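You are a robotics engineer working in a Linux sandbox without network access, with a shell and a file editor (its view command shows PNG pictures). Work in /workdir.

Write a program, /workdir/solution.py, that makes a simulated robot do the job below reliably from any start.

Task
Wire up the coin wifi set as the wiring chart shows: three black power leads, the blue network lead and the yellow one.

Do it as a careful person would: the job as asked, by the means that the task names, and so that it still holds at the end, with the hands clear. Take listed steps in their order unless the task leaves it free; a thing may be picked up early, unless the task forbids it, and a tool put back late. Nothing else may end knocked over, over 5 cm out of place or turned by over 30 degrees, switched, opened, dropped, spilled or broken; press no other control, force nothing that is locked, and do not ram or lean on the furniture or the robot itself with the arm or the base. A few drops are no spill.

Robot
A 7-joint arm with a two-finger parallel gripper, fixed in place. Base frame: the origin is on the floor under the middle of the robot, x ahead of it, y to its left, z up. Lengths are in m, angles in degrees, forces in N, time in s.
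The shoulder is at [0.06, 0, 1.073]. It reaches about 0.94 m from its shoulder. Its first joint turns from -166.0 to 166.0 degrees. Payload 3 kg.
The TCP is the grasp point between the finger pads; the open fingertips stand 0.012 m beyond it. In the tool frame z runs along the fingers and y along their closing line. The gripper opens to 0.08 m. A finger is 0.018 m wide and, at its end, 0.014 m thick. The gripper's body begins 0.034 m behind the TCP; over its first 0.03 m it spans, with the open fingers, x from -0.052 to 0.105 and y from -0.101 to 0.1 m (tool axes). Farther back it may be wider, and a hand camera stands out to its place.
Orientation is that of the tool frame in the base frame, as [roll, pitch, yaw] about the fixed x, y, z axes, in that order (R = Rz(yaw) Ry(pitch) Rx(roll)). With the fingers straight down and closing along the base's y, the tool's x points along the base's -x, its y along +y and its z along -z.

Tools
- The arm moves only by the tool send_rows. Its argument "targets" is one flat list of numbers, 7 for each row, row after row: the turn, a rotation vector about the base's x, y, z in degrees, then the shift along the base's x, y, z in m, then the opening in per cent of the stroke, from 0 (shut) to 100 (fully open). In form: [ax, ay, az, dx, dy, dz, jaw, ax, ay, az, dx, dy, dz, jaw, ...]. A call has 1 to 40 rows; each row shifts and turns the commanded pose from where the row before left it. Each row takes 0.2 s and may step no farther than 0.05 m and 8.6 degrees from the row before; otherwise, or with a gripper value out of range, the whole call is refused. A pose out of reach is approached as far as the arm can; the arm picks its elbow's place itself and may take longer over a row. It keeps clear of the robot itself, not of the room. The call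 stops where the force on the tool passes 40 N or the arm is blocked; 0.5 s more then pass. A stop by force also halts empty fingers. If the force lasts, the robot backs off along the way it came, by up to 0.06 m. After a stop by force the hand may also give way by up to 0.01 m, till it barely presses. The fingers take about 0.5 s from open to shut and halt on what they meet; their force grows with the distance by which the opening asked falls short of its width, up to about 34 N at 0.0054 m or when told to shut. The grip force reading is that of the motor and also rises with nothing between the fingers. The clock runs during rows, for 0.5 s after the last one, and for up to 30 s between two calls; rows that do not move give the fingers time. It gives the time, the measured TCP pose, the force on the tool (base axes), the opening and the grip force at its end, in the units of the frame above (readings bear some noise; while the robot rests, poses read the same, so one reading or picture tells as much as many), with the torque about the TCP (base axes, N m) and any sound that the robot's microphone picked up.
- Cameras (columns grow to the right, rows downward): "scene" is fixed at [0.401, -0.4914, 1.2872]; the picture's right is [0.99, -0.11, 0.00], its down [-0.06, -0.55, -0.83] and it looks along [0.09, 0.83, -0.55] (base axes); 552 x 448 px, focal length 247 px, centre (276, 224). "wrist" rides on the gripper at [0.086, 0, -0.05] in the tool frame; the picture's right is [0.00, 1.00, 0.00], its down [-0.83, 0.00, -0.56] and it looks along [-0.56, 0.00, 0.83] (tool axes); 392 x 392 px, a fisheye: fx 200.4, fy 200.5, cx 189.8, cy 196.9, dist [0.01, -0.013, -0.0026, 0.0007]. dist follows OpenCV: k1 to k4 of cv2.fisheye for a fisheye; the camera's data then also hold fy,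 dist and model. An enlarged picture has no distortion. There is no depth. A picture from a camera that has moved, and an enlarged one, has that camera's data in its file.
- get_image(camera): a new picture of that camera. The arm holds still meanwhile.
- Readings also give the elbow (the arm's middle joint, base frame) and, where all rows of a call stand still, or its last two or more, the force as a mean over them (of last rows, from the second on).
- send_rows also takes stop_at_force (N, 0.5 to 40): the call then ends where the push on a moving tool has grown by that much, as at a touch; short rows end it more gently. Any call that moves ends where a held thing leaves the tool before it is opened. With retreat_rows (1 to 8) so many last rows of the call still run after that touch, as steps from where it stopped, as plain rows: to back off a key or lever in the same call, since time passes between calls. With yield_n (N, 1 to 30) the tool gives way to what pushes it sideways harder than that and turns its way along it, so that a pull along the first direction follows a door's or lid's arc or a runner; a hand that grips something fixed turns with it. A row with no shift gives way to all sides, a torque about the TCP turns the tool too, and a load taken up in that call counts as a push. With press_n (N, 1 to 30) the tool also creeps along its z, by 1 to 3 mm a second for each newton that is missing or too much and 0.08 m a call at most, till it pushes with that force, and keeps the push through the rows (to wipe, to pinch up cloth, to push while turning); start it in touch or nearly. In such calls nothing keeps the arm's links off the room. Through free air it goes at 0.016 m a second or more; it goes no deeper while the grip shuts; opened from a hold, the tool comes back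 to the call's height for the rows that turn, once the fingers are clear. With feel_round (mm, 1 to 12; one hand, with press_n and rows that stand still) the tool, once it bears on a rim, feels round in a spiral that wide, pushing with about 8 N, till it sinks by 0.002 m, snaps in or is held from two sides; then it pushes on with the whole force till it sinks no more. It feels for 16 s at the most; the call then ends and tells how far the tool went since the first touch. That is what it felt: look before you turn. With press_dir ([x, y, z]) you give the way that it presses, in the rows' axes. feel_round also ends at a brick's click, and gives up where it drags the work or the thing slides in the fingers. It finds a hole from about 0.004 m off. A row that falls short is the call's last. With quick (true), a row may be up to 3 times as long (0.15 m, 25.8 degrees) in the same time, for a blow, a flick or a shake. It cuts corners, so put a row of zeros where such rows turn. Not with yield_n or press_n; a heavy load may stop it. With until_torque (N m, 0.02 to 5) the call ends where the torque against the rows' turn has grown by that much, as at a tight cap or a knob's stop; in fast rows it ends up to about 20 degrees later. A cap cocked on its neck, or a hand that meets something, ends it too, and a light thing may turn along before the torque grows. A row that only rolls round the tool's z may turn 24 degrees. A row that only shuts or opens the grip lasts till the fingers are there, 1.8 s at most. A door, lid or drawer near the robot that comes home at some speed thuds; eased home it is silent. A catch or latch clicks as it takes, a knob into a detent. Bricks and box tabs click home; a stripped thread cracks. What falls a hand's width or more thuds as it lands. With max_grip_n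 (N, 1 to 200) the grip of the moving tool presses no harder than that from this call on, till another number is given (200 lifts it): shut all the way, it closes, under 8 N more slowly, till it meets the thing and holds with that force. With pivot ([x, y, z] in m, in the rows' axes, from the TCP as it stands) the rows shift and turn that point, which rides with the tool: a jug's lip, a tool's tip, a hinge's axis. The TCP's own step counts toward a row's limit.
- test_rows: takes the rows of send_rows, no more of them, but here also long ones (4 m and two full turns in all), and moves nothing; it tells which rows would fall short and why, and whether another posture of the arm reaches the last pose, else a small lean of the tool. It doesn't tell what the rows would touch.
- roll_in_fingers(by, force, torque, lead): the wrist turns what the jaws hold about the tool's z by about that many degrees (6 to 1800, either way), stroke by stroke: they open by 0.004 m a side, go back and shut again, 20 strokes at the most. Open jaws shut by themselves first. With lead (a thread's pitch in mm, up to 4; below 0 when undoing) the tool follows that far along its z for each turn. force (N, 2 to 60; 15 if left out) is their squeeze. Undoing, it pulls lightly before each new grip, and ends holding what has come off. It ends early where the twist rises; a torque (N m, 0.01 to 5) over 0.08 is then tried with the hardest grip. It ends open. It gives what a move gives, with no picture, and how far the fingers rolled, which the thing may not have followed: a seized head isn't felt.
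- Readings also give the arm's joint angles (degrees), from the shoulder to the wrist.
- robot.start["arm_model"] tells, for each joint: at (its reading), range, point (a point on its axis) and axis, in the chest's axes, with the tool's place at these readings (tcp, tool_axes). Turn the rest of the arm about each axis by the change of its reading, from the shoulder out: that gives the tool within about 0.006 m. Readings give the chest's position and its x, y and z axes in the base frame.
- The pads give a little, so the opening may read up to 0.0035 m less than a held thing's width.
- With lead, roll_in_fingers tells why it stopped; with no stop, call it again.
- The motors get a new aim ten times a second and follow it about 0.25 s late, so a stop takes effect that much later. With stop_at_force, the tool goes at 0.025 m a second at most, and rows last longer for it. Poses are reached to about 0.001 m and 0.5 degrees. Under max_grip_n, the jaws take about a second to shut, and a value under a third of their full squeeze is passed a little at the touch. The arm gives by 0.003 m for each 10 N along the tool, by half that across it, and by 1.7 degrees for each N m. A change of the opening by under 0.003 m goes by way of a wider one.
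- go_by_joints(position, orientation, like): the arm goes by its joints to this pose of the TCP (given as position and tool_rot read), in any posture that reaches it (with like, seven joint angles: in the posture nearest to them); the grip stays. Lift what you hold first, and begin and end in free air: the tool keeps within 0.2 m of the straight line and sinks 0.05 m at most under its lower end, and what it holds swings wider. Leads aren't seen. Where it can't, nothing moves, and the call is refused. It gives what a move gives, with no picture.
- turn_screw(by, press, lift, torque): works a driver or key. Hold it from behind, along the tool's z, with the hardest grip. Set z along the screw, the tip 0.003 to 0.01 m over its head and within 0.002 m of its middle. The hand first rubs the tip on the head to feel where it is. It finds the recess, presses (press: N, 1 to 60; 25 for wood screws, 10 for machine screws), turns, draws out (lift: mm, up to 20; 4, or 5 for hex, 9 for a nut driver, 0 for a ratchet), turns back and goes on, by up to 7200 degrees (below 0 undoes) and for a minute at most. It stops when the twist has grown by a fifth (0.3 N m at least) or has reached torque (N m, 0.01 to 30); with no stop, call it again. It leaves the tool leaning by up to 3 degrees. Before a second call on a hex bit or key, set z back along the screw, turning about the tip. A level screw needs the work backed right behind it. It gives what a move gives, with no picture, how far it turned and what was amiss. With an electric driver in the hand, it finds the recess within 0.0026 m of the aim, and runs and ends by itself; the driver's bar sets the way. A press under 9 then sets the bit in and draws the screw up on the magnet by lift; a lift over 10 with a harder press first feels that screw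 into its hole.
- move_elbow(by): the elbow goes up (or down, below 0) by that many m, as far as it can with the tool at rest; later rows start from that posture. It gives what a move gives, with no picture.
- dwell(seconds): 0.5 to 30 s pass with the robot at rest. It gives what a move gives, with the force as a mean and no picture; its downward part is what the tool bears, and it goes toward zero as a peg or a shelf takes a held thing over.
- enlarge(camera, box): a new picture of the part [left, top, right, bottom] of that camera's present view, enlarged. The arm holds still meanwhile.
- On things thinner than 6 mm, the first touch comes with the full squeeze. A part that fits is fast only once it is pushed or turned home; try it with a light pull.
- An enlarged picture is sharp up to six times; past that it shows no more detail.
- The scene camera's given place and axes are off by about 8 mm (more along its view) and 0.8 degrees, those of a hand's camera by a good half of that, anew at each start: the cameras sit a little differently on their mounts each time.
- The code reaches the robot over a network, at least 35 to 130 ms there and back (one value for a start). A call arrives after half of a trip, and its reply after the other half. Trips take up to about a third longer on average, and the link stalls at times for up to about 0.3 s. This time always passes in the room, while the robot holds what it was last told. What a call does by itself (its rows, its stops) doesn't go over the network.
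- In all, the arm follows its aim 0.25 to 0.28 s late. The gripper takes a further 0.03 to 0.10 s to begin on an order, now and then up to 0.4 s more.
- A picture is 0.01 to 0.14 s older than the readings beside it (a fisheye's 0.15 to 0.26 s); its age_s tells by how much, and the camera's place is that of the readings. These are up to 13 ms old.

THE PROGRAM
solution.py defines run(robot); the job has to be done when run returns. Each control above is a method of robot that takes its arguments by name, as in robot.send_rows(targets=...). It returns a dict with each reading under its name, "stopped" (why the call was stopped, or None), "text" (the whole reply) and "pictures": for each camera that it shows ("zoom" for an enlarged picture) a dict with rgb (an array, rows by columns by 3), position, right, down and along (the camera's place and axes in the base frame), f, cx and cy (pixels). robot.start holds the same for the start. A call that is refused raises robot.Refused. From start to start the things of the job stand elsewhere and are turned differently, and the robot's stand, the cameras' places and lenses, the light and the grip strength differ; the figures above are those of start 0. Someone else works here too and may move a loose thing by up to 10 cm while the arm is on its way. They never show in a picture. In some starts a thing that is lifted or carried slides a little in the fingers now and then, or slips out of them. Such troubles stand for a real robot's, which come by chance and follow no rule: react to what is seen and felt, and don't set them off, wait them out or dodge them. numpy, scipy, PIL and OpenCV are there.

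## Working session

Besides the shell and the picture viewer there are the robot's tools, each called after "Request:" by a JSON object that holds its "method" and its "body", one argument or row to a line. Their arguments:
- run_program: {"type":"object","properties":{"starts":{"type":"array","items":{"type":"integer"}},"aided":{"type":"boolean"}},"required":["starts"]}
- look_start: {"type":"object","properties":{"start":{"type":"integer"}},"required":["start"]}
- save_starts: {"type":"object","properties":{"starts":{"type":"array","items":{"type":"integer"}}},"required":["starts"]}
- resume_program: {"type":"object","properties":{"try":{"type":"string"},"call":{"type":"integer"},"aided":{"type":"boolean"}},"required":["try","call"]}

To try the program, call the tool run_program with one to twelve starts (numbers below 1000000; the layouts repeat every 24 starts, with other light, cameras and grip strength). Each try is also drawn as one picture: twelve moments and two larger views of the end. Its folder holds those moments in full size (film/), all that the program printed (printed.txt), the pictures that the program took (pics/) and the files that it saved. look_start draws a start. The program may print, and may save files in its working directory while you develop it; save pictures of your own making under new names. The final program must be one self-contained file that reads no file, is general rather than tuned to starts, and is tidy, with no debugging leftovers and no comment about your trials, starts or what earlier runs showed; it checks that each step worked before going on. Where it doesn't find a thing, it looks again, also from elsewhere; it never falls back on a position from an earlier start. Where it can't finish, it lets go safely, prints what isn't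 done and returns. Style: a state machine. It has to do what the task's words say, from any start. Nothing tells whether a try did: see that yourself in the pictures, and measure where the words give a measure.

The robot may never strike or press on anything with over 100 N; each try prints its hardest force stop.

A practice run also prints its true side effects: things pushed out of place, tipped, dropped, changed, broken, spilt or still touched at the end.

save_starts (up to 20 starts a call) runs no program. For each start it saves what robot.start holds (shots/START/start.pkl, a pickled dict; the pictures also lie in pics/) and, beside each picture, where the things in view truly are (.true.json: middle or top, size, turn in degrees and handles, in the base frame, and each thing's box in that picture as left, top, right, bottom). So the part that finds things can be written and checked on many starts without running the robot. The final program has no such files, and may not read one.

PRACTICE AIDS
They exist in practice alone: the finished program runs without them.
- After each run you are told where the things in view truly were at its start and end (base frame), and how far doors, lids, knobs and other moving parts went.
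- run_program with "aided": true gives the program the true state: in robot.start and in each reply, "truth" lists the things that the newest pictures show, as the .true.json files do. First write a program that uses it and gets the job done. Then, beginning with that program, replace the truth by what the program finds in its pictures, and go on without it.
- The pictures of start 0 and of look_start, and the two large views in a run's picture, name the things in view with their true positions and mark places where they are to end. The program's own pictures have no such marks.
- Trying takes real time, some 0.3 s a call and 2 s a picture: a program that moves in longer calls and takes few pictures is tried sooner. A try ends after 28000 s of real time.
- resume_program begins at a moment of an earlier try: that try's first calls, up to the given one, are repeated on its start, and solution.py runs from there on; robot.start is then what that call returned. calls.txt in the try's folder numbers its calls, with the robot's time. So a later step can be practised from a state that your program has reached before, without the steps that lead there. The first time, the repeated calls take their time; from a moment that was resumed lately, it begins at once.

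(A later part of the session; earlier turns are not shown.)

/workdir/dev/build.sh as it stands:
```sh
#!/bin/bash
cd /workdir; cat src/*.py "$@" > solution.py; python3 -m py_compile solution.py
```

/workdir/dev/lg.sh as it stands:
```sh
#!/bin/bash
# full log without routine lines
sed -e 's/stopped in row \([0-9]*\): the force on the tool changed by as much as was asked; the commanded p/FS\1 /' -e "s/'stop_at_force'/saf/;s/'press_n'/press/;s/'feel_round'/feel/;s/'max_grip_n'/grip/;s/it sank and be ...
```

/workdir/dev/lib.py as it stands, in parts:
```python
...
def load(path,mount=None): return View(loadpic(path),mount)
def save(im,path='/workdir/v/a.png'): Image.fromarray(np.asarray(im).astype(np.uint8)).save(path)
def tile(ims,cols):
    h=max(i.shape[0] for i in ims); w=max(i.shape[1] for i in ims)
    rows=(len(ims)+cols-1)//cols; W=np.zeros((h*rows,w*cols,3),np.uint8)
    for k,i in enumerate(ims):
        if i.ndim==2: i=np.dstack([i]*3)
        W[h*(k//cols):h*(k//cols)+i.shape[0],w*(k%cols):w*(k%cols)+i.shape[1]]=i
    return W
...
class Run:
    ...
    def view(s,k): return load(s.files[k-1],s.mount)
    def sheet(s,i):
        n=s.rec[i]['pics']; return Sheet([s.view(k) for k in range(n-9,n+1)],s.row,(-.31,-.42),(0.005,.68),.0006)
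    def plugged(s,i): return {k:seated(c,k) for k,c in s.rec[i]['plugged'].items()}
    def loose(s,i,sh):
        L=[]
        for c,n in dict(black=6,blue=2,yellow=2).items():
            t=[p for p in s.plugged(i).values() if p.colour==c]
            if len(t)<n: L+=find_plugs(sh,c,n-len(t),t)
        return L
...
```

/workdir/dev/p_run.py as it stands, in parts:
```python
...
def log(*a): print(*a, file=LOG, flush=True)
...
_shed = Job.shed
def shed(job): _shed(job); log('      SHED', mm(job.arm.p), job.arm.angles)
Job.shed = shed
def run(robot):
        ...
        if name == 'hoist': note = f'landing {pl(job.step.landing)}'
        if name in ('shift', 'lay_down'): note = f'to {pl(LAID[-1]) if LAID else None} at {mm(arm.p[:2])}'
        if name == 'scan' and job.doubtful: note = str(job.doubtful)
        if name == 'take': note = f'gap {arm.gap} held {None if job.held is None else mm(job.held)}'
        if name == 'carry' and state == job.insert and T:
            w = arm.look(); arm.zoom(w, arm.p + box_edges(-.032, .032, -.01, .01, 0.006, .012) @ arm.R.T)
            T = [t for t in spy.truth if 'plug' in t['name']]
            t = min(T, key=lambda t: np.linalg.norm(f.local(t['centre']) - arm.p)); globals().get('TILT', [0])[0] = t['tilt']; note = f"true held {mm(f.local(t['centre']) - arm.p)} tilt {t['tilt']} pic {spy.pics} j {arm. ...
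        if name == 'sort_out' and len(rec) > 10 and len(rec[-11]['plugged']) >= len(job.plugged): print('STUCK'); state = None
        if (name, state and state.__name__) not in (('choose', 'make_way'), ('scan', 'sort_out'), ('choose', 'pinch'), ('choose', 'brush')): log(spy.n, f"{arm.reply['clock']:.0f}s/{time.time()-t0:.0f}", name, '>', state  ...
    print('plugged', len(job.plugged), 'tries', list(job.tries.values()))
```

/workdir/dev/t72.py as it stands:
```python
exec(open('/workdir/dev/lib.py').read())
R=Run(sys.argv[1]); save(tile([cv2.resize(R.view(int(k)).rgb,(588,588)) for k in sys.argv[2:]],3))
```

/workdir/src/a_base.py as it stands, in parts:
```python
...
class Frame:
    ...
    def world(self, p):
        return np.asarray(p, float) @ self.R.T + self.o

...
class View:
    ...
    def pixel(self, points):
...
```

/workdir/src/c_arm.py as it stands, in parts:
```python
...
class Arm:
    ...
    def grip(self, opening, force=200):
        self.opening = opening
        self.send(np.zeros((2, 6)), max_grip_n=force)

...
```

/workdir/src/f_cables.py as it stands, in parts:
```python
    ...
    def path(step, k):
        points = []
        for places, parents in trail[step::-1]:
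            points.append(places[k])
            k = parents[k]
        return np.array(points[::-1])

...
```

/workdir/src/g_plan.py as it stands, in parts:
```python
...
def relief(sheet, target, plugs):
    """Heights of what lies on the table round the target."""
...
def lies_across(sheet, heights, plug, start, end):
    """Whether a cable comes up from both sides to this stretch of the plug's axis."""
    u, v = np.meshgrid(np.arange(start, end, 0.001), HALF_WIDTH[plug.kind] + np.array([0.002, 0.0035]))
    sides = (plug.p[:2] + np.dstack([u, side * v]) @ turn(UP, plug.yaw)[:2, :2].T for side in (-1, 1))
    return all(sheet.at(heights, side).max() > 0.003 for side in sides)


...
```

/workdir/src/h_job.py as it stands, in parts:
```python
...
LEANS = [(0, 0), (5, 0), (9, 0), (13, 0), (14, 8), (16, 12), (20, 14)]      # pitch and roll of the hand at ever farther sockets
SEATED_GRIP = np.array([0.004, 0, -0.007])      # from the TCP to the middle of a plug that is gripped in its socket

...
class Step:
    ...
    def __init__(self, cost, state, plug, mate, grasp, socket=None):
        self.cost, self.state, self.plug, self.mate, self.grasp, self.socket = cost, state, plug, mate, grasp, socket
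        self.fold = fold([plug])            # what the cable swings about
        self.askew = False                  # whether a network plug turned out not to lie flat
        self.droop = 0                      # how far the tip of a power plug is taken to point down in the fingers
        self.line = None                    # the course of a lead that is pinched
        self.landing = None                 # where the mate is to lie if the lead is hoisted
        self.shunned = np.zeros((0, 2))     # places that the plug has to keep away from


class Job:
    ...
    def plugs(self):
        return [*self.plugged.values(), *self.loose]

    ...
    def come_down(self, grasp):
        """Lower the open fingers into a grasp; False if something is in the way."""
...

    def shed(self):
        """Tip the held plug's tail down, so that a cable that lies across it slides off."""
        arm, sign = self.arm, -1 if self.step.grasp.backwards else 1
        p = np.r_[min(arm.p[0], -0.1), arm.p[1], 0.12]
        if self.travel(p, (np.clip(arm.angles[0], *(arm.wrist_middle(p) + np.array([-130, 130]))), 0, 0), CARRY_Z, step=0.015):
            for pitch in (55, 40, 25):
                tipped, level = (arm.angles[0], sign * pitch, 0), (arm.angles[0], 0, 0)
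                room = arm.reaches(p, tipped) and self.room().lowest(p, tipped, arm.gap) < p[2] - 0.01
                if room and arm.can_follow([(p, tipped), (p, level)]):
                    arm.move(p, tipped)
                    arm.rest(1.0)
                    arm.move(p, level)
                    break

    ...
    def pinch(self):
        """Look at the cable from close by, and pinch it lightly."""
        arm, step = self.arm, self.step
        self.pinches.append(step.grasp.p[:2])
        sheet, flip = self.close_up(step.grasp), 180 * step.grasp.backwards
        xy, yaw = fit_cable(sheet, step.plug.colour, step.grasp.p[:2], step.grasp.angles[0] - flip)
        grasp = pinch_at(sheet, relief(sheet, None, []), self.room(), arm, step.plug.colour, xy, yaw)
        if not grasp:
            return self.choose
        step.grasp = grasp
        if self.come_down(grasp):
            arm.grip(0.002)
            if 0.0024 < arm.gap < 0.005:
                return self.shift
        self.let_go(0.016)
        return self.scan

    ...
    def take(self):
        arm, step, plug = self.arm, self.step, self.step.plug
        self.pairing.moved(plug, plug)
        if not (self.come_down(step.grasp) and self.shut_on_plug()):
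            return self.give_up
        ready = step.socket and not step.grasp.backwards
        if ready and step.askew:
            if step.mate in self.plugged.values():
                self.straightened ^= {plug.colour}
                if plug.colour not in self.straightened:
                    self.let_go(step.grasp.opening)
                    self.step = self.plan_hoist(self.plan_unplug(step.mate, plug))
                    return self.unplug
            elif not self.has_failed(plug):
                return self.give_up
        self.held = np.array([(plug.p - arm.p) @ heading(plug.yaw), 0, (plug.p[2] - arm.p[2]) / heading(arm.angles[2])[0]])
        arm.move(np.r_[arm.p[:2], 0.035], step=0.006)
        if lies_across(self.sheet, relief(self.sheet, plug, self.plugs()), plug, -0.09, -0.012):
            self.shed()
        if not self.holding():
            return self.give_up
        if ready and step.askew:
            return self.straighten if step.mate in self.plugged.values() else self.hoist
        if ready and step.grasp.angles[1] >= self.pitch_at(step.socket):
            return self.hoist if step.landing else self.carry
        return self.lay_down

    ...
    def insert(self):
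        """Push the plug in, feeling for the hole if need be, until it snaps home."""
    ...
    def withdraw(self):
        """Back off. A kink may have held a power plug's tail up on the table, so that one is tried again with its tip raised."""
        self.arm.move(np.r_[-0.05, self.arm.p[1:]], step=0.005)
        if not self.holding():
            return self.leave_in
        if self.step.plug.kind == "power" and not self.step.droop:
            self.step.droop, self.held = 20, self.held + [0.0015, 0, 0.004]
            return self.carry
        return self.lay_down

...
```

View /workdir/v/a.png

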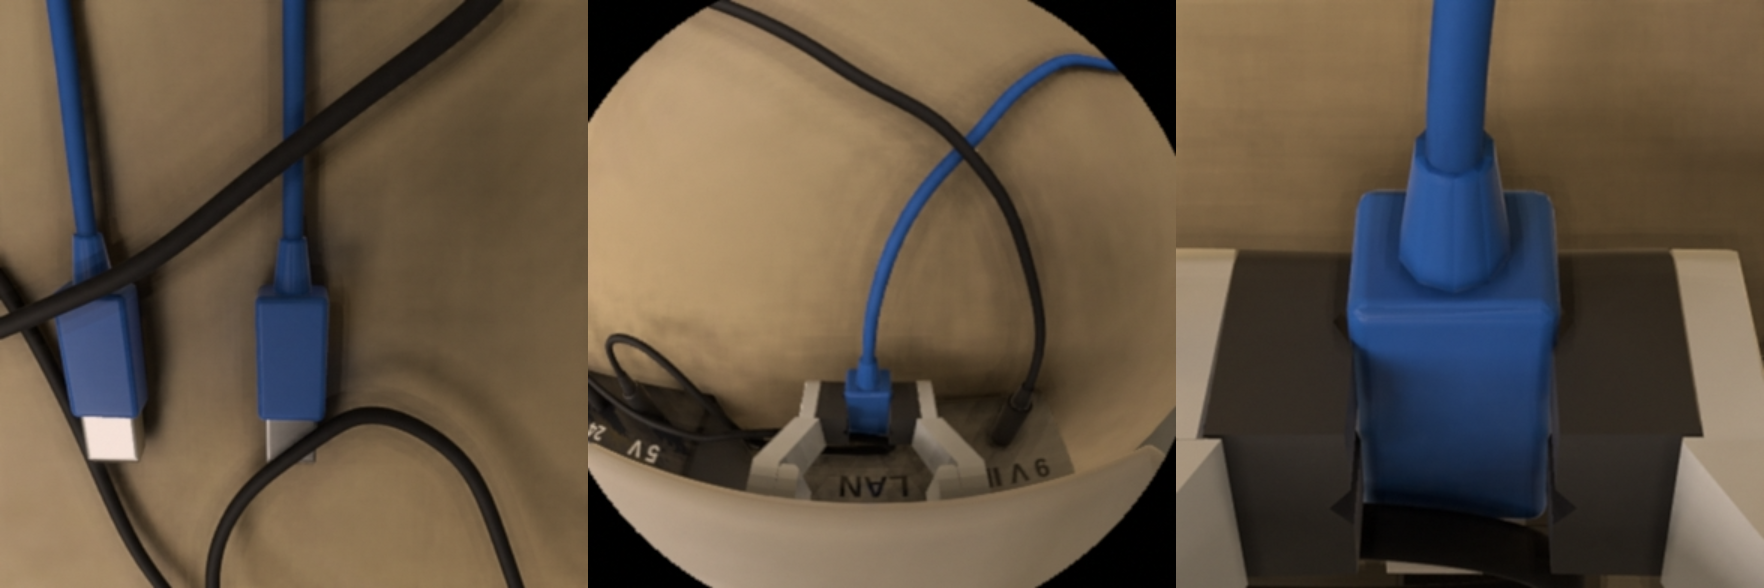

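```bash
cd /workdir && cat src/g_plan.py; python3 dev/t72.py 035_start56 42 43 44
```

```text
# ---------------------------------------------------------------- room for the hand

# What stands on the table, as x0, x1, y0, y1 and height in the row frame.
FIXTURES = np.array([
    [0.0, 0.10, 0.355, 0.485, 0.0555], [0.065, 0.10, 0.355, 0.485, 0.18],        # modem and its rods
    [0.0, 0.09, 0.145, 0.305, 0.0555],                                           # hub
    [0.0, 0.17, -0.095, 0.095, 0.0555], [0.06, 0.17, -0.095, 0.095, 0.28],       # timer and its tower
    [0.0, 0.10, -0.265, -0.145, 0.0555], [0.04, 0.09, -0.235, -0.175, 0.28],     # aerial and its mast
    [0.11, 0.50, -0.50, 0.80, 0.30],                                             # chart
])


def box_skin(x0, x1, y0, y1, z0, z1, step=0.012):
    ticks = [np.linspace(a, b, 2 + int((b - a) / step)) for a, b in ((x0, x1), (y0, y1), (z0, z1))]
    points = np.stack(np.meshgrid(*ticks), -1).reshape(-1, 3)
    return points[((points == points.min(0)) | (points == points.max(0))).any(1)]


HAND = np.vstack([box_skin(-0.022, 0.022, -0.101, 0.101, -0.05, -0.034),
                  box_skin(-0.033, 0.033, -0.101, 0.101, -0.10, -0.05, 0.02),
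                  box_skin(-0.052, -0.03, -0.04, 0.04, -0.11, -0.052, 0.02),
                  box_skin(0.03, 0.108, -0.03, 0.03, -0.11, -0.041, 0.02),
                  box_skin(-0.05, 0.05, -0.05, 0.05, -0.30, -0.10, 0.03)])
TIP_Z = 0.0122      # the fingertips in the tool frame


def fingertips(inner, outer):
    """Points on the ends of both fingers, from inner to outer away from the hand's middle."""
    x, y = np.meshgrid(np.linspace(-0.009, 0.009, 10), np.linspace(inner, outer, 2 + int((outer - inner) / 0.0015)))
    return np.vstack([np.c_[x.ravel(), side * y.ravel(), np.full(x.size, TIP_Z)] for side in (-1, 1)])


class Room:
    """How low the hand may go over the devices and the plugs in them."""

    def __init__(self, plugged):
        plugs = [[-0.040, 0, plug.p[1] - 0.007, plug.p[1] + 0.007, SOCKET_Z + 0.007] for plug in plugged]
        self.plugged = list(plugged)
        self.boxes = np.vstack([FIXTURES, *plugs]) + [-0.003, 0.003, -0.003, 0.003, 0.001]

    def lowest(self, xy, angles, opening):
        """The least height of the TCP at xy."""
        y = opening / 2 + np.array([[0, 0.007, 0.014], [0, 0.012, 0.024]])
        fingers = [[x, side * b, z] for x in (-0.0095, 0, 0.0095) for side in (-1, 1)
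                   for z, row in zip((TIP_Z, -0.012), y) for b in row]
        points = np.vstack([HAND, fingers]) @ hand_axes(*angles).T + [xy[0], xy[1], 0]
        floor = -points[:len(HAND), 2].min() + 0.015
        x, y, z = points[points[:, 0] > -0.045].T[..., None]
        x0, x1, y0, y1, top = self.boxes.T
        return np.max((top - z) * ((x > x0) & (x < x1) & (y > y0) & (y < y1)), initial=floor)

    def free(self, stops, opening):
        """Whether the straight ways between the stops keep clear."""
        for (p, a), (q, b) in zip(stops, stops[1:]):
            n = int(max(np.linalg.norm((q - p)[:2]) / 0.008, abs(b - a).max() / 4))
            for t in np.linspace(0, 1, n + 2)[1:-1] if n else ():
                at = p + t * (q - p)
                if at[2] < self.lowest(at, a + t * (b - a), opening) + 0.006:
                    return False
        return True

    def route(self, start, goal, opening, height, arch):
        """Stops from start to goal: straight if that is clear, else by way of the open table."""
        (p, a), (q, b) = ((np.array(place, float), np.array(angles, float)) for place, angles in (start, goal))
        for x, z in itertools.product((1.0, -0.09, -0.14), (height, 0.11, 0.2)):
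            over_p, over_q = (np.r_[s[:2], max(s[2], z)] for s in (p, q))
            out_p, out_q = (np.r_[min(s[0], x), s[1:]] for s in (over_p, over_q))
            rise = min(0.35 * np.linalg.norm(out_q - out_p), arch) * UP
            bow = [(out_p + t * (out_q - out_p) + rise, a + t * (b - a)) for t in (0.25, 0.75) if arch]
            stops = [(p, a), (over_p, a), (out_p, a), *bow, (out_q, b), (over_q, b), (q, b)]
            if self.free(stops, opening):
                break
        return [s for before, s in zip(stops, stops[1:]) if not all(map(np.allclose, before, s))] or [(q, b)]


# ---------------------------------------------------------------- choosing a grasp

DEEPEST = {"power": 0.0118, "net": 0.0140}      # how far past the TCP a plug's middle may lie and still hold
WEDGE_COST = {"power": 8.0, "net": 1.5}         # for a cable between a finger and the plug
REMEDY_COST = 4.2                               # a grasp more doubtful than this is worse than clearing the way first
PINCH_COST = {"power": REMEDY_COST, "net": 7.5}     # a network plug that dangles may land on its side
GRIP_BACK = 0.002                               # the TCP goes this far behind the plug's middle


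def relief(sheet, target, plugs):
    """Heights of what lies on the table round the target."""
    def paint(layer, xy, value):
        k = np.round((xy - sheet.lo) / sheet.res).astype(np.int32)
        cv2.fillConvexPoly(layer, cv2.convexHull(k[:, ::-1].copy()), value)

    known, tall, disc = np.zeros(sheet.shape, np.uint8), np.zeros(sheet.shape, np.float32), sheet.disc
    for plug in plugs:
        for part in plug.parts():
            paint(known, sheet.flat(part), 1)
            if plug is not target and plug.p[2] < 0.015:
                paint(tall, part[:, :2], float(part[:, 2].max()))
    rest = (sheet.thing > 0.6) & (cv2.dilate(known, disc(0.003)) == 0)
    cables = cv2.morphologyEx(rest.view(np.uint8), cv2.MORPH_OPEN, disc(0.002))
    blots = ndimage.label(cables & (cv2.dilate(sheet.ink["blue"], disc(0.001)) < 0.4))[0]
    cables &= np.isin(blots, np.r_[0, blots[sheet.by_blue < 0.5]])
    heaps = cv2.morphologyEx(cables, cv2.MORPH_OPEN, disc(0.011))
    return cv2.dilate(np.maximum(tall, 0.0042 * cables + 0.007 * heaps).astype(np.float32), disc(0.002))


def highest(sheet, heights, xy, points):
    """The least height of the TCP at xy that keeps these points of the fingers off the things below."""
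    return float((sheet.at(heights, (xy[:2] + points[:, :2])[None])[0].clip(0.0012) + 0.0002 - points[:, 2]).max())


def occupied(sheet, heights, xy, points):
    return sheet.at(heights, (xy[:2] + points[:, :2])[None]).max() > 0.003


def lies_across(sheet, heights, plug, start, end):
    """Whether a cable comes up from both sides to this stretch of the plug's axis."""
    u, v = np.meshgrid(np.arange(start, end, 0.001), HALF_WIDTH[plug.kind] + np.array([0.002, 0.0035]))
    sides = (plug.p[:2] + np.dstack([u, side * v]) @ turn(UP, plug.yaw)[:2, :2].T for side in (-1, 1))
    return all(sheet.at(heights, side).max() > 0.003 for side in sides)


def lies_on(sheet, plug):
    """Whether a cable of another colour runs over the plug's body."""
    u, v = np.meshgrid(np.linspace(-0.011, 0.011, 23), np.linspace(-1, 1, 11) * (HALF_WIDTH[plug.kind] - 0.0015))
    top = sheet.flat(plug.p + np.dstack([u, v, 0 * u + 0.005]) @ turn(UP, plug.yaw).T)
    return sum((sheet.at(ink, top) > 0.6).mean() for colour, ink in sheet.ink.items() if colour != plug.colour) > 0.04


class Grasp:
    """A pose at which the fingers shut; the cost tells how doubtful that is, and top how high up they would still hold."""

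    def __init__(self, cost, p, angles, opening, backwards=False, top=0.0):
        self.cost, self.p, self.angles, self.opening = cost, p, np.array(angles, float), opening
        self.backwards, self.top = backwards, max(top, p[2] + 0.0018)


def plan_grasp(sheet, heights, room, arm, plug, pitch):
    """The safest grasp of a plug with the hand leaning back so far, or None."""
    half, best = HALF_WIDTH[plug.kind], None
    rolls = (0, 4, -4, 8, -8, 12, -12) + ((17, -17) if plug.kind == "net" else ())
    covered = lies_on(sheet, plug) or lies_across(sheet, heights, plug, -0.012, 0.024)
    for flip, roll, play, shift in itertools.product((0,) if pitch else (0, 180), rolls, (0.004, 0.0025), (0, 0.003, -0.004)):
        cost = 8 * covered + flip / 45 + abs(roll) / 6 + 0.7 * (play < 0.003) + 60 * abs(shift)
        cost += arm.strain(plug.p, plug.yaw + flip)
        if best and cost >= best.cost:
            continue
        angles, opening = (plug.yaw + flip, pitch, roll), 2 * (half + play)
        R = hand_axes(*angles)
        p = plug.p + (shift - GRIP_BACK) * heading(plug.yaw) - 0.010 * R[:, 2]
        tips, top = fingertips(opening / 2, opening / 2 + 0.0135) @ R.T, plug.p[2] - DEEPEST[plug.kind] * R[2, 2]
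        z = highest(sheet, heights, p, tips)
        if z <= top:
            z = max(z, room.lowest(p, angles, opening))
        if z <= top and arm.reaches(np.r_[p[:2], z], angles):
            cost += 400 * (z - 0.0135) + 1.0 * occupied(sheet, heights, p, tips)
            cost += WEDGE_COST[plug.kind] * occupied(sheet, heights, p, fingertips(half + 0.002, opening / 2) @ R.T)
            if not best or cost < best.cost:
                best = Grasp(cost, np.r_[p[:2], z], angles, opening, flip > 0, top - 0.0005)
    return best


def pinch_at(sheet, heights, room, arm, colour, xy, yaw):
    """A grasp of the cable at xy, where it runs along yaw towards its plug; None if the fingers have no room."""
    along = xy + np.linspace(-0.009, 0.009, 7)[:, None] * heading(yaw)[:2]
    if sheet.at(sheet.ink[colour], along[None]).min() < 0.5 or xy[0] < TABLE_EDGE + 0.012:
        return None
    if any(np.linalg.norm(xy - plug.rear()[:2] + [0.02, 0]) < 0.03 for plug in room.plugged):
        return None
    if occupied(sheet, heights, xy, fingertips(0.006, 0.022) @ hand_axes(yaw).T):
        return None
    flips = [flip for flip in (0, 180) if room.lowest(xy, (yaw + flip, 0, 0), 0.014) < TIP_Z]
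    if not flips or not arm.reaches(np.r_[xy, TIP_Z], (yaw, 0, 0)):
        return None
    flip = min(flips, key=lambda flip: abs(wrap(yaw + flip - arm.wrist_middle(xy))))
    return Grasp(PINCH_COST[KIND[colour]], np.r_[xy, TIP_Z + 0.0006], (yaw + flip, 0, 0), 0.014, backwards=flip > 0)


def fit_cable(sheet, colour, xy, yaw):
    """The nearest place and yaw at which a cable runs through about xy."""
    along = np.linspace(-0.012, 0.012, 13)[:, None, None] * [1, 0] + np.linspace(-0.002, 0.002, 5)[:, None] * [0, 1]
    guesses = [(xy + side * heading(yaw + 90)[:2], yaw + swing)
               for side in np.arange(-0.01, 0.0101, 0.0005) for swing in range(-21, 22, 3)]
    fit = np.array([sheet.at(sheet.ink[colour], p + along @ turn(UP, a)[:2, :2].T).mean() for p, a in guesses])
    best = np.average([np.r_[p, a] for p, a in guesses], axis=0, weights=np.maximum(fit - fit.max() + 0.03, 0))
    return best[:2], best[2]


# ---------------------------------------------------------------- where leads come to lie

class Leg:
    """Half of a lead, which lies folded in the middle, as it will run from a socket; the pull is how far the fold moves."""

    def __init__(self, ends, socket):
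        self.fold, self.stub = fold(ends), stub(socket)
        self.pull = max(np.linalg.norm(self.fold - self.stub) - CABLE_LENGTH[ends[0].colour] / 2 + 0.045, 0)
        self.line = np.vstack([np.linspace(self.stub + [0.06, 0], self.stub, 8),
                               np.linspace(self.stub, self.fold + self.pull * unit(self.stub - self.fold), 30)])

    def covers(self, plug, cable=0.0):
        """From 0 to 1: how surely the leg comes to lie on a plug, or on that much of its cable."""
        return ramp(cKDTree(self.line).query(plug.axis(cable, 0)[:, :2])[0].min(), 0.045, 0.015)

    def swing(self, plug):
        return abs(wrap(bearing(plug.p[:2] - self.fold) - bearing(self.stub - self.fold)))


def stub(socket):
    """Where the cable from a socket comes down to the table."""
    return np.array([-0.08, SOCKETS[socket][1]])


def fold(ends):
    """About where a lead doubles back, going by its loose plugs."""
    return np.mean([(plug.rear() - (CABLE_LENGTH[plug.colour] / 2 - 0.017) * heading(plug.yaw))[:2] for plug in ends], axis=0)


def plan_landing(sheet, heights, plug, pivot, radius, margin, tethers, others, shunned):
    """The plug as it would lie on a free place nearby, its cable swung about the pivot and kept off the other plugs.

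    The margin is kept from the table's edge, and each tether is a point with the plug's least and greatest distance from it.
    The score is the lower, the more awkward the place.
    """
    x, y = np.meshgrid(np.arange(-0.27, -0.105, 0.01), np.arange(-0.31, 0.58, 0.01))
    spots = np.c_[x.ravel(), y.ravel()]

    def distance(p):
        return np.linalg.norm(spots - p[:2], axis=1)

    body = spots + np.linspace(-0.025, 0.025, 5)[:, None, None] * unit(spots - pivot)
    space = cv2.distanceTransform(((heights < 0.001) & (sheet.seen > 0)).view(np.uint8), cv2.DIST_L2, 3) * sheet.res
    cost = 100 * np.maximum(0.035 - sheet.at(space, body).min(0), 0)
    cost += 50 * np.maximum(np.maximum(spots[:, 0] + 0.13, TABLE_EDGE + margin - spots[:, 0]), 0)
    cost += 3 * distance(plug.p) + 100 * np.maximum(0.04 - distance(plug.p), 0) + 12 * abs(distance(pivot) - radius)
    cost += 3 * (1 - unit(spots - pivot) @ unit(plug.p[:2] - pivot)) * (1 if plug.kind == "net" else 0.4)
    for point, least, most in tethers:
        cost += 100 * abs(distance(point) - distance(point).clip(least, most))
    for other in others:
        cost += 1.5 * ramp(np.linalg.norm(np.linspace(pivot, spots, 20) - other.p[:2], axis=2).min(0), 0.035, 0.015)
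    if len(shunned):
        cost += 2 * ramp(cKDTree(shunned).query(spots)[0], 0.06, 0.02)
    spot = spots[cost.argmin()]
    return Plug(plug.colour, np.r_[spot, PLUG_Z], bearing(spot - pivot), -cost.min())
```

View /workdir/v/a.png

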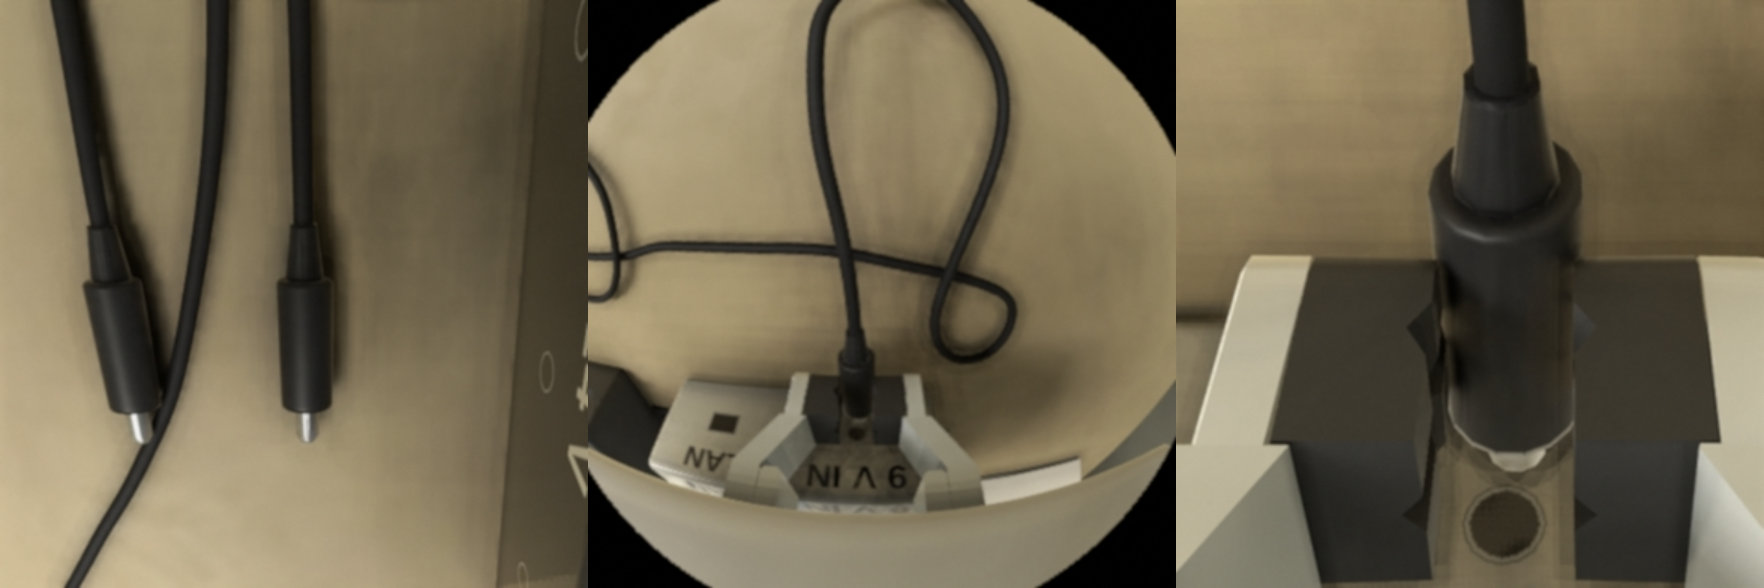

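```bash
cd /workdir && for d in runs/044_* runs/035_*; do dev/lg.sh $(basename $d) | grep -B4 -E "pinch > scan" | grep -E "saf: 3|grip|pinch >" | cut -c1-150 | sed "s/^/$(basename $d | cut -c10-) /"; done; grep -c "pinch > shift" runs/044_*/log.txt runs/035_*/log.txt | awk -F: '{s+=$2} END {print s}'
```

```text
60        383 send {saf: 3} [-196.9    3.1   12.5] F [ 0.1  0.3 -0.4] 0.014  
60        384 send {saf: 3} [-197.     1.6   12.6] F [0.4 1.4 0.7] 0.014  
60        385 send {grip: 200} [-197.1    1.9   12.6] F [ 0.5  0.4 -0.7] 0.0023  
60        386 send {grip: 200} [-197.1    1.9   12.6] F [ 0.6  1.2 -0.8] 0.0164  
60 388 501s/554 pinch > scan bla(-187,84,84|0.79) s 57 at [-197.     2.6] gap 0.0798
60        411 send {saf: 3} [-192.2   31.9   12.4] F [0.4 0.8 0.1] 0.0144  
60        412 send {saf: 3} [-192.7   33.3   13.6] F [-0.8 -0.1  0.3] 0.0144  
60        413 send {grip: 200} [-192.7   33.1   13.4] F [-0.4  0.6  0.1] 0.0024  
60        414 send {grip: 200} [-192.7   33.1   13.4] F [-0.2 -0.1  0. ] 0.0163  
60 416 530s/589 pinch > scan bla(-188,84,85|0.80) s 24 at [-192.3   32.5] gap 0.08
60        569 send {saf: 3} [-234.6  -95.3   12.4] F [-0.1  0.1 -0.8] 0.014  
60        570 send {saf: 3} [-234.8  -94.1   12.6] F [-0.2  0.8 -0.3] 0.014  
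60        571 send {grip: 200} [-234.8  -94.4   12.5] F [ 0.3 -0.6  0.5] 0.0022  
60        572 send {grip: 200} [-234.8  -94.4   12.5] F [-0.4  0.3  0.3] 0.0164  
60 574 733s/789 pinch > scan bla(-215,103,85|0.85) s 171 at [-234.8  -94.3] gap 0.0798
60        646 send {saf: 3} [-140.9   35.5   13.3] F [0.  0.1 0.1] 0.0135  
60        647 send {saf: 3} [-140.1   35.5   12.2] F [ 0.9  0.2 -0.2] 0.0135  
60        648 send {grip: 200} [-140.1   35.5   12.2] F [-0.7 -0.1  1.3] 0.0008  
60        649 send {grip: 200} [-140.1   35.5   12.2] F [ 0.1 -0.1 -0.6] 0.016  
60 651 864s/917 pinch > scan bla(-186,69,135|0.58) s 30 at [-140.1   34.7] gap 0.0798
61        297 send {saf: 3} [-126.6   36.1   12.8] F [-0.5  0.2 -0.9] 0.0136  
61        298 send {grip: 200} [-126.6   36.    12.8] F [ 0.4 -0.2  0.7] 0.0014  
61        299 send {grip: 200} [-126.5   35.9   12.8] F [-0.2 -0.1 -0.1] 0.0167  
61 301 400s/450 pinch > scan bla(-169,115,130|0.51) s 63 at [-126.6   36.2] gap 0.0795
63        378 send {saf: 3} [-189.7  326.4   13.2] F [-0.6 -0.4  0.4] 0.0142  
63        379 send {saf: 3} [-188.5  324.5   13.4] F [ 0.6  0.1 -0.6] 0.0142  
63        380 send {grip: 200} [-188.7  324.7   13.3] F [-0.2  0.5 -0.4] 0.002  
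63        381 send {grip: 200} [-188.7  324.7   13.3] F [ 0.5 -0.5 -0.4] 0.0163  
63 383 501s/536 pinch > scan blu(-175,282,-73|0.75) s 18 at [-189.2  325.3] gap 0.0796
63        405 send {saf: 3} [-164.6  339.1   12.5] F [ 0.7 -0.6  0.1] 0.0143 FS12 o 
63        407 send {grip: 200} [-166.2  339.4   13.6] F [-0.5 -0.1 -0.9] 0.0024  
63        408 send {grip: 200} [-166.2  339.4   13.6] F [-0.5  0.8  0.5] 0.0163  
63 410 529s/558 pinch > scan blu(-158,293,-84|0.65) s 18 at [-164.2  340. ] gap 0.0799
63        431 send {saf: 3} [-196.1  347.5   12.6] F [0.6 1.1 0.1] 0.0142  
63        432 send {saf: 3} [-196.7  345.4   13.1] F [-0.6  0.3  0.2] 0.0142  
63        433 send {grip: 200} [-196.6  345.6   12.9] F [ 0.8 -0.8  0.3] 0.0022  
63        434 send {grip: 200} [-196.6  345.6   13. ] F [-1.1 -0.3  0.4] 0.0162  
63 436 556s/581 pinch > scan blu(-175,282,-73|0.75) s 39 at [-196.3  346.6] gap 0.0797
65        52 send {saf: 3} [-135.7  332.4   12.6] F [ 0.5  0.9 -0.3] 0.0143  
65        53 send {saf: 3} [-134.6  333.6   13.9] F [0.1 0.1 0.1] 0.0143  
65        54 send {grip: 200} [-134.7  333.9   14.1] F [0.4 0.  1. ] 0.0022  
65        55 send {grip: 200} [-134.8  333.9   13.2] F [-0.6 -0.8 -0.2] 0.016  
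65 57 61s/70 pinch > scan bla(-91,232,-65|0.69) s 84 at [-136.   333.7] gap 0.0801
66        302 send {saf: 3} [-179.8  241.4   12.3] F [-1.1  0.7 -0.4] 0.0132  
66        303 send {saf: 3} [-179.8  241.4   12.4] F [-0.1  0.4  0.3] 0.0132  
66        304 send {grip: 200} [-179.9  241.8   12.5] F [ 0.4 -0.2  0.7] 0.006  
66        305 send {grip: 200} [-179.9  241.8   12.5] F [ 0.8 -0.3 -0.1] 0.0159  
66 307 361s/398 pinch > scan blu(-136,167,-70|0.87) s 63 at [-179.8  241.9] gap 0.08
58        331 send {saf: 3} [-197.5  181.5   15.8] F [ 0.4 -1.1  1.3] 0.0143 FS12 o 
58        332 send {grip: 200} [-197.6  181.6   16. ] F [-0.3 -0.6  1.4] 0.0157  
58 334 452s/465 pinch > scan bla(-193,223,85|0.48) s 18 at [-196.5  180.1] gap 0.08
31
```

```bash
cd /workdir && cat > dev/t73.py <<'E'
exec(open('/workdir/dev/lib.py').read())
import re
ims=[]
for d in sorted(glob.glob('/workdir/runs/044_*')):
    R=Run(os.path.basename(d)); 
    for l in open(d+'/log.txt'):
        m=re.match(r'(\d+) \S+ pinch > (scan|shift).* at \[\s*(\S+)\s+(\S+?)\s*\] gap (\S+)',l)
        if m and (m[2]=='scan' or len(ims)%5==4):
            rec=next(r for r in R.rec if r['call']>int(m[1])); v=R.view(rec['pics']-11); im=v.rgb.copy()
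            uv=v.pixel(R.row.world([float(m[3])/1e3,float(m[4])/1e3,.002])); cv2.circle(im,tuple(int(x) for x in uv),6,(255,0,0),1)
            cv2.putText(im,f'{d[-2:]} {m[1]} {m[2]}',(3,14),0,.5,(255,0,0),1); ims.append(im)
save(tile(ims,5))
E
python3 dev/t73.py
```

```text
(no output)
```

View /workdir/v/a.png

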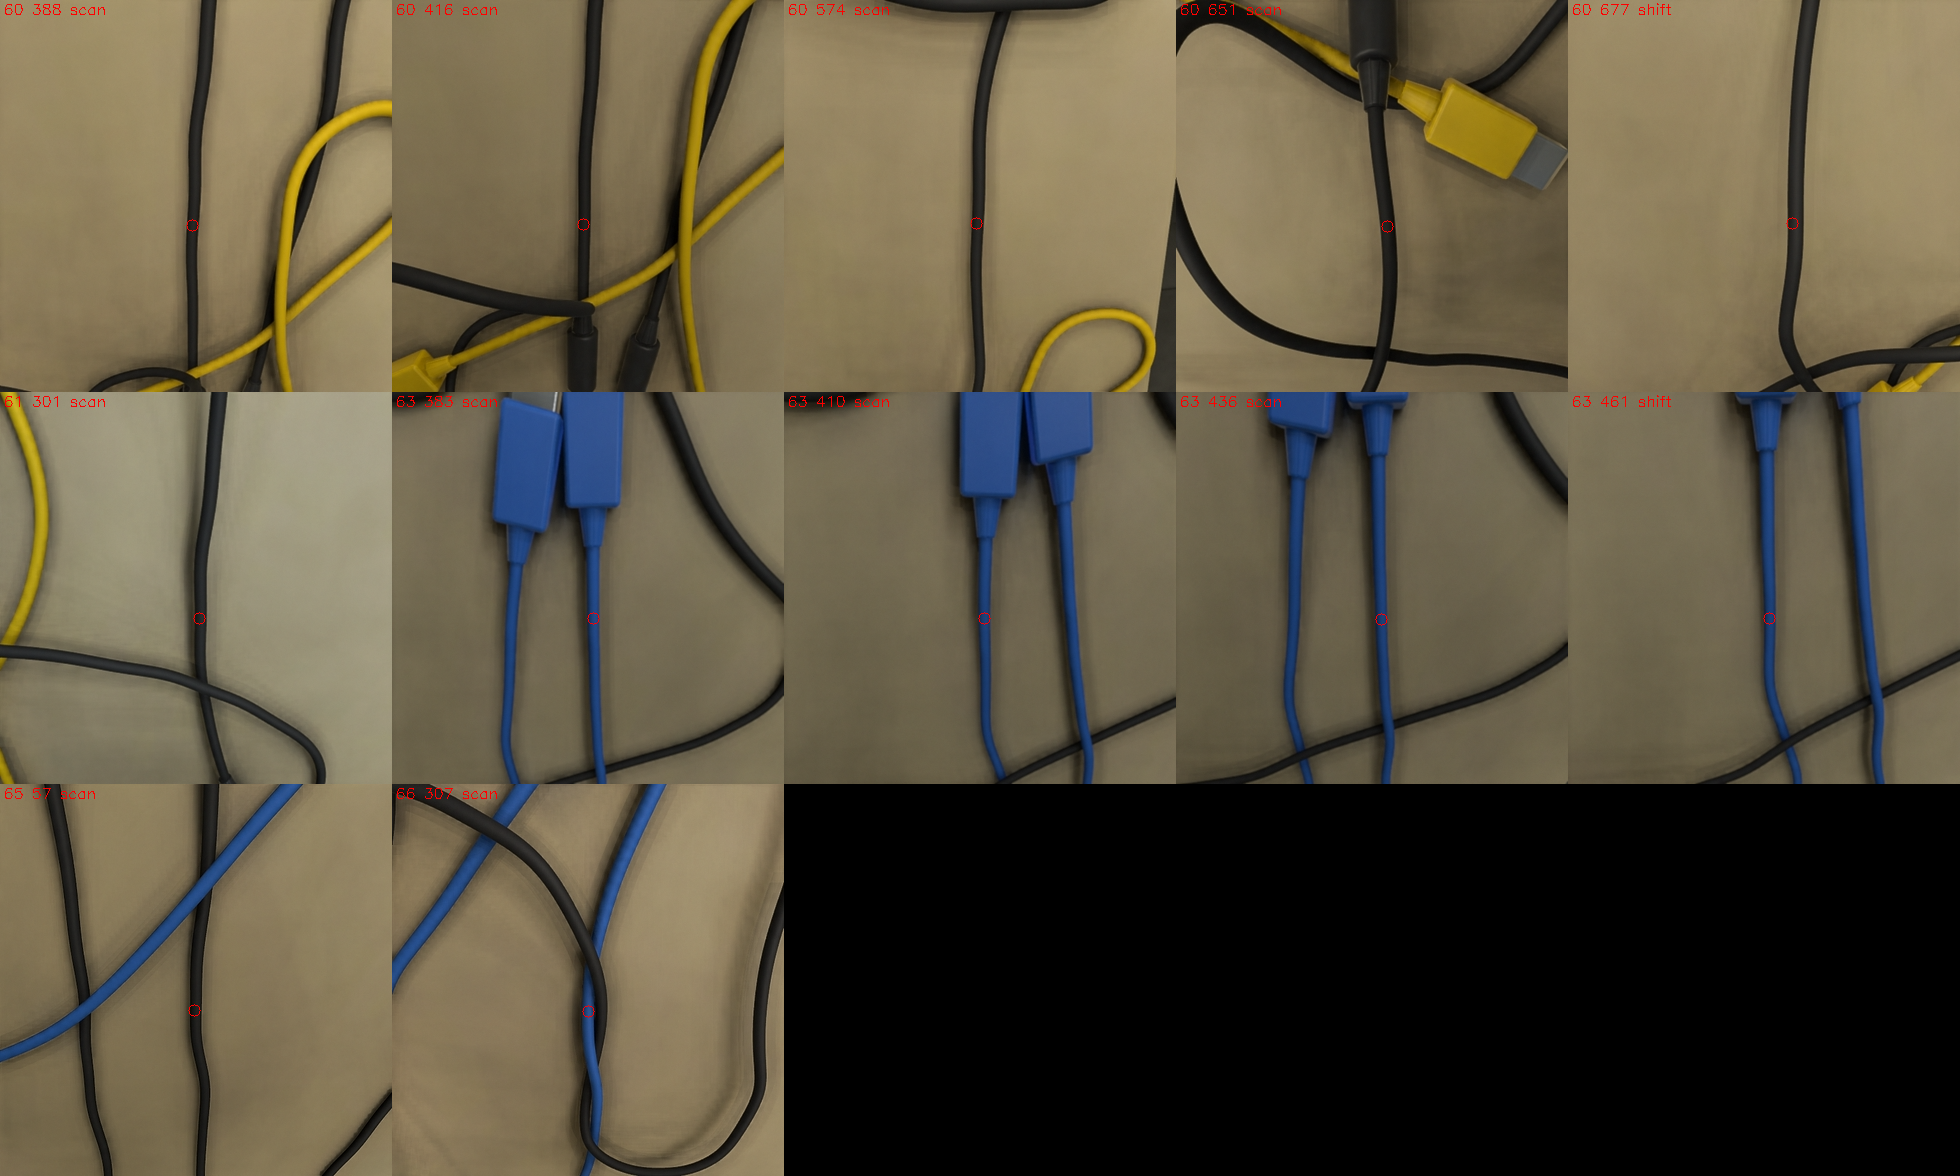

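```bash
cd /workdir && cat > dev/t74.py <<'E'
import re,glob,sys,pickle
rows=[]
for run in sys.argv[1:]:
  for d in sorted(glob.glob(f'/workdir/runs/{run}_*')):
    try: L=open(d+'/log.txt').read().split('\n'); oz=pickle.load(open(d+'/rec.pkl','rb'))[0]['o'][2]
    except Exception: continue
    for i,l in enumerate(L):
        m=re.search(r'pinch > (scan|shift) (\w+)',l)
        if m:
            for k in L[i-5:i]:
                g=re.search(r"'max_grip_n': 200\} \[\s*\S+\s+\S+\s+(\S+?)\s*\] F \[(.*?)\] (\S+)",k)
                if g and float(g[3])<.009: rows.append((round(float(g[1])+oz*1000-740,1),float(g[3]),m[1],m[2],d[-2:],round(oz*1000-740,1),g[2].split()[-1])); break
for r in sorted(rows): print(*r)
E
python3 dev/t74.py 032 035 044 | column -c 200
```

```text
bash: column: command not found
Exception ignored on flushing sys.stdout:
BrokenPipeError: [Errno 32] Broken pipe
```

```bash
cd /workdir && python3 dev/t74.py 032 035 044 | paste - - - 
```

```text
12.3 0.0008 scan bla 60 0.1 1.3	12.3 0.0039 shift bla 25 0.2 0.2	12.4 0.0034 shift bla 60 0.1 -0.3
12.4 0.0036 shift bla 71 -0.1 -0.5	12.5 0.0034 shift blu 63 -0.2 0.2	12.5 0.0036 shift bla 60 0.1 -0.4
12.6 0.0022 scan bla 60 0.1 0.5	12.6 0.0034 shift bla 60 0.1 -0.4	12.6 0.0036 shift blu 59 0.5 1.3
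12.6 0.0037 shift blu 66 0.3 -0.5	12.6 0.0039 shift bla 25 0.2 1.2	12.7 0.0022 scan blu 63 -0.2 0.3
12.7 0.0023 scan bla 60 0.1 -0.7	12.7 0.0032 shift bla 49 0.8 -0.4	12.7 0.0037 shift bla 58 0.6 0.4
12.8 0.0014 scan bla 61 -0.0 0.7	12.8 0.0028 shift bla 60 0.1 0.	12.8 0.0034 shift bla 37 0.4 0.7
12.8 0.0039 shift bla 34 0.4 -0.8	12.8 0.006 scan blu 66 0.3 0.7	12.9 0.0025 shift bla 27 0.2 -0.4
12.9 0.0035 shift bla 27 0.2 -0.6	12.9 0.0037 shift bla 58 0.6 1.1	13.0 0.0036 shift bla 37 0.4 -1.4
13.0 0.0037 shift yel 58 0.6 0.	13.0 0.0039 shift yel 34 0.4 0.7	13.1 0.002 scan blu 63 -0.2 -0.4
13.1 0.0036 shift bla 58 0.6 0.2	13.1 0.0037 shift bla 24 0.3 -0.4	13.1 0.0038 shift bla 60 0.1 1.2
13.2 0.0025 shift bla 48 0.5 -0.7	13.2 0.0036 shift bla 27 0.2 0.4	13.2 0.0036 shift bla 36 1.1 -0.4
13.2 0.0036 shift yel 35 0.5 0.3	13.2 0.004 shift bla 34 0.4 -0.7	13.3 0.0035 shift bla 63 -0.2 0.3
13.4 0.0024 scan blu 63 -0.2 -0.9	13.4 0.0033 shift bla 61 -0.0 0.3	13.5 0.0024 scan bla 60 0.1 0.1
13.5 0.0033 shift bla 67 0.9 -0.1	13.5 0.0035 shift bla 36 1.1 -0.3	13.5 0.0036 shift bla 37 0.4 -0.3
13.5 0.0037 shift blu 35 0.5 -0.1	13.5 0.0039 shift yel 34 0.4 -0.3	13.6 0.0034 shift blu 54 0.8 -0.2
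13.6 0.0036 shift bla 56 0.5 1.	13.6 0.0038 shift bla 36 1.1 -0.3	13.6 0.0038 shift bla 56 0.5 0.1
13.6 0.0044 shift blu 66 0.3 0.9	13.7 0.0035 shift bla 56 0.5 0.8	13.7 0.0036 shift bla 56 0.5 -0.7
13.8 0.0033 shift bla 36 1.1 0.3	13.8 0.0035 shift yel 52 0.7 0.9	13.8 0.0036 shift bla 36 1.1 -0.2
13.8 0.0037 shift bla 31 1.2 0.3	13.9 0.0034 shift bla 36 1.1 -0.2	13.9 0.0034 shift bla 63 -0.2 -0.4
13.9 0.0037 shift bla 49 0.8 0.	14.0 0.0038 shift bla 36 1.1 0.9	14.1 0.0036 shift bla 55 0.7 0.8
14.2 0.0035 shift bla 36 1.1 -0.8	14.3 0.0035 shift bla 36 1.1 0.1	14.3 0.0035 shift bla 36 1.1 0.2
14.4 0.0038 shift blu 42 1.4 -0.3	14.5 0.0035 shift bla 36 1.1 0.4	14.8 0.0036 shift bla 65 1.4 1.1
15.0 0.0033 shift yel 65 1.4 -0.2	15.0 0.0035 shift bla 65 1.4 0.	15.5 0.0022 scan bla 65 1.4 1.
```

```bash
cd /workdir && cat dev/ed.py; python3 - <<'E'
import sys; sys.path.insert(0,'/workdir/dev')
def sub(p,a,b):
    s=open(p).read(); assert s.count(a)==1,(s.count(a),a); open(p,'w').write(s.replace(a,b))
h='/workdir/src/h_job.py'; g='/workdir/src/g_plan.py'
sub(h,'''    def shed(self):
        """Tip the held plug's tail down, so that a cable that lies across it slides off."""
        arm, sign = self.arm, -1 if self.step.grasp.backwards else 1
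''','''    def shed(self, end):
        """Tip the held plug's tail (1) or its tip (-1) down, so that a cable that lies across it slides off."""
        arm, sign = self.arm, -end if self.step.grasp.backwards else end
''')
sub(h,'''        if lies_across(self.sheet, relief(self.sheet, plug, self.plugs()), plug, -0.09, -0.012):
            self.shed()
''','''        heights = relief(self.sheet, plug, self.plugs())
        for end, stretch in ((-1, (0.006, 0.036)), (1, (-0.09, -0.012))):
            if lies_across(self.sheet, heights, plug, *stretch):
                self.shed(end)
''')
sub(h,'''        if self.come_down(grasp):
            arm.grip(0.002)
            if 0.0024 < arm.gap < 0.005:
                return self.shift
''','''        for _ in range(3 if self.come_down(grasp) else 0):
            arm.grip(0.002)
            if 0.0024 < arm.gap < 0.005:
                return self.shift
            arm.grip(grasp.opening)
''')
sub(h,'''        """Back off. A kink may have held a power plug's tail up on the table, so that one is tried again with its tip raised."""''',
'''        """Back off. A kink may have held the plug's tail up on the table, so it is tried once more with its tip raised."""''')
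sub(h,'''        if self.step.plug.kind == "power" and not self.step.droop:
            self.step.droop, self.held = 20, self.held + [0.0015, 0, 0.004]
''','''        if not self.step.droop:
            self.step.droop = DROOP[self.step.plug.kind]
            self.held = self.held + np.radians(self.step.droop) * np.array([0.0045, 0, 0.0115])
''')
sub(h,'''# how far the tip of a power plug is taken to point down in the fingers''','''# how far the plug's tip is taken to point down in the fingers''')
sub(h,'''SEATED_GRIP = ''','''DROOP = {"power": 20, "net": 14}                # how far a plug that won't go in is likely to point down
SEATED_GRIP = ''')
p='/workdir/dev/p_run.py'
sub(p,"def shed(job): _shed(job); log('      SHED',","def shed(job, end): _shed(job, end); log('      SHED', end,")
sub(p,"len(rec) > 10 and len(rec[-11]['plugged'])","len(rec) > 24 and len(rec[-25]['plugged'])")
E
cat > dev/t75.py <<'E'
# how often would a tip shed be called for, and on which plugs
exec(open('/workdir/dev/lib.py').read())
import re
ims=[]; n=0
for run in sys.argv[1:]:
  for d in sorted(glob.glob(f'/workdir/runs/{run}_*')):
    try: R=Run(os.path.basename(d))
    except Exception: continue
    for l in open(d+'/log.txt'):
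        m=re.match(r'(\d+) \S+ approach > take (\w+)\((\S+),(\S+),(\S+)\|',l)
        if not m: continue
        i=max(k for k,r in enumerate(R.rec) if r['call']<int(m[1])); sh=R.sheet(i); n+=1
        P=R.loose(i,sh); t=np.array([float(m[3]),float(m[4])])/1e3
        p=min(P,key=lambda q:np.linalg.norm(q.p[:2]-t))
        H=relief(sh,p,P+list(R.plugged(i).values()))
        if lies_across(sh,H,p,.006,.036):
            v=R.view(R.rec[i]['pics']+2); im=cv2.resize(v.rgb,(260,260)); cv2.putText(im,f'{d[-2:]} {m[1]} {lies_across(sh,H,p,-.012,.024)}',(3,14),0,.5,(255,0,0),1); ims.append(im)
print(n,len(ims)); save(tile(ims,6))
E
time python3 dev/t75.py 044
```

```text
def sub(path, *pairs):
    s=open(path).read()
    for a,b in pairs:
        assert s.count(a)==1, (s.count(a), a)
        s=s.replace(a,b)
    open(path,'w').write(s)
def between(path, a, b, new):
    s=open(path).read(); i=s.index(a); j=s.index(b,i+1) if b else len(s)
    open(path,'w').write(s[:i]+new+s[j:])
142 7
real	6m50.591s
user	6m43.044s
sys	0m0.651s
```

View /workdir/v/a.png

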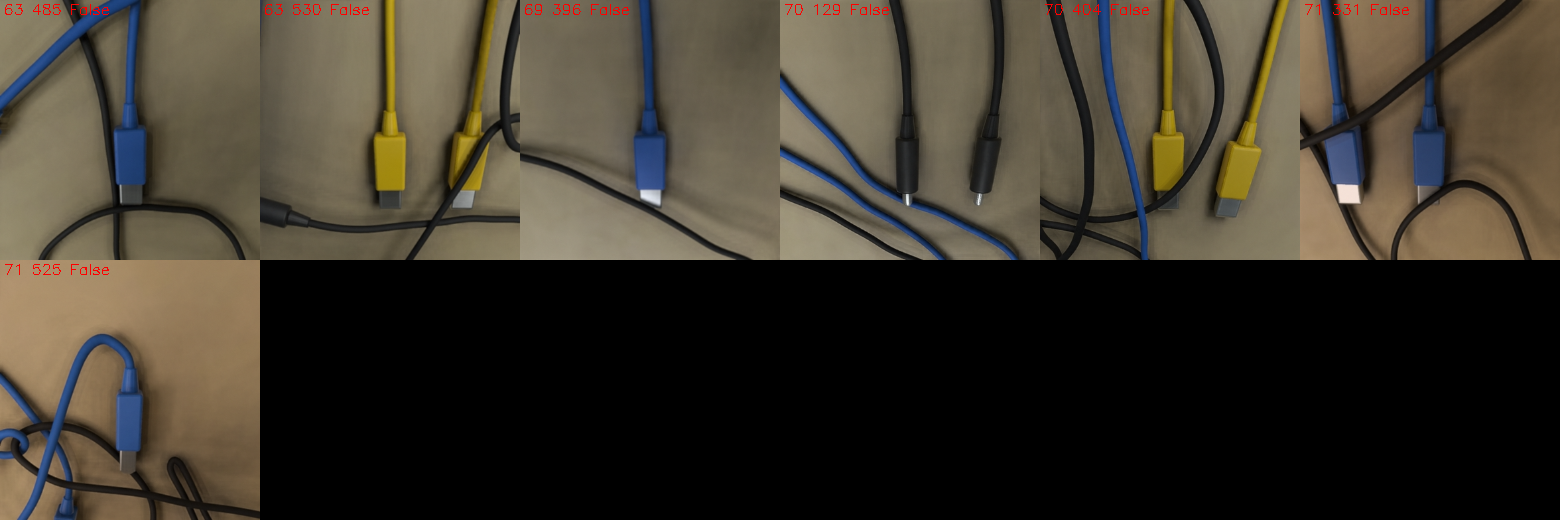

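```bash
cd /workdir && dev/build.sh dev/p_run.py
```

```text
(no output)
```

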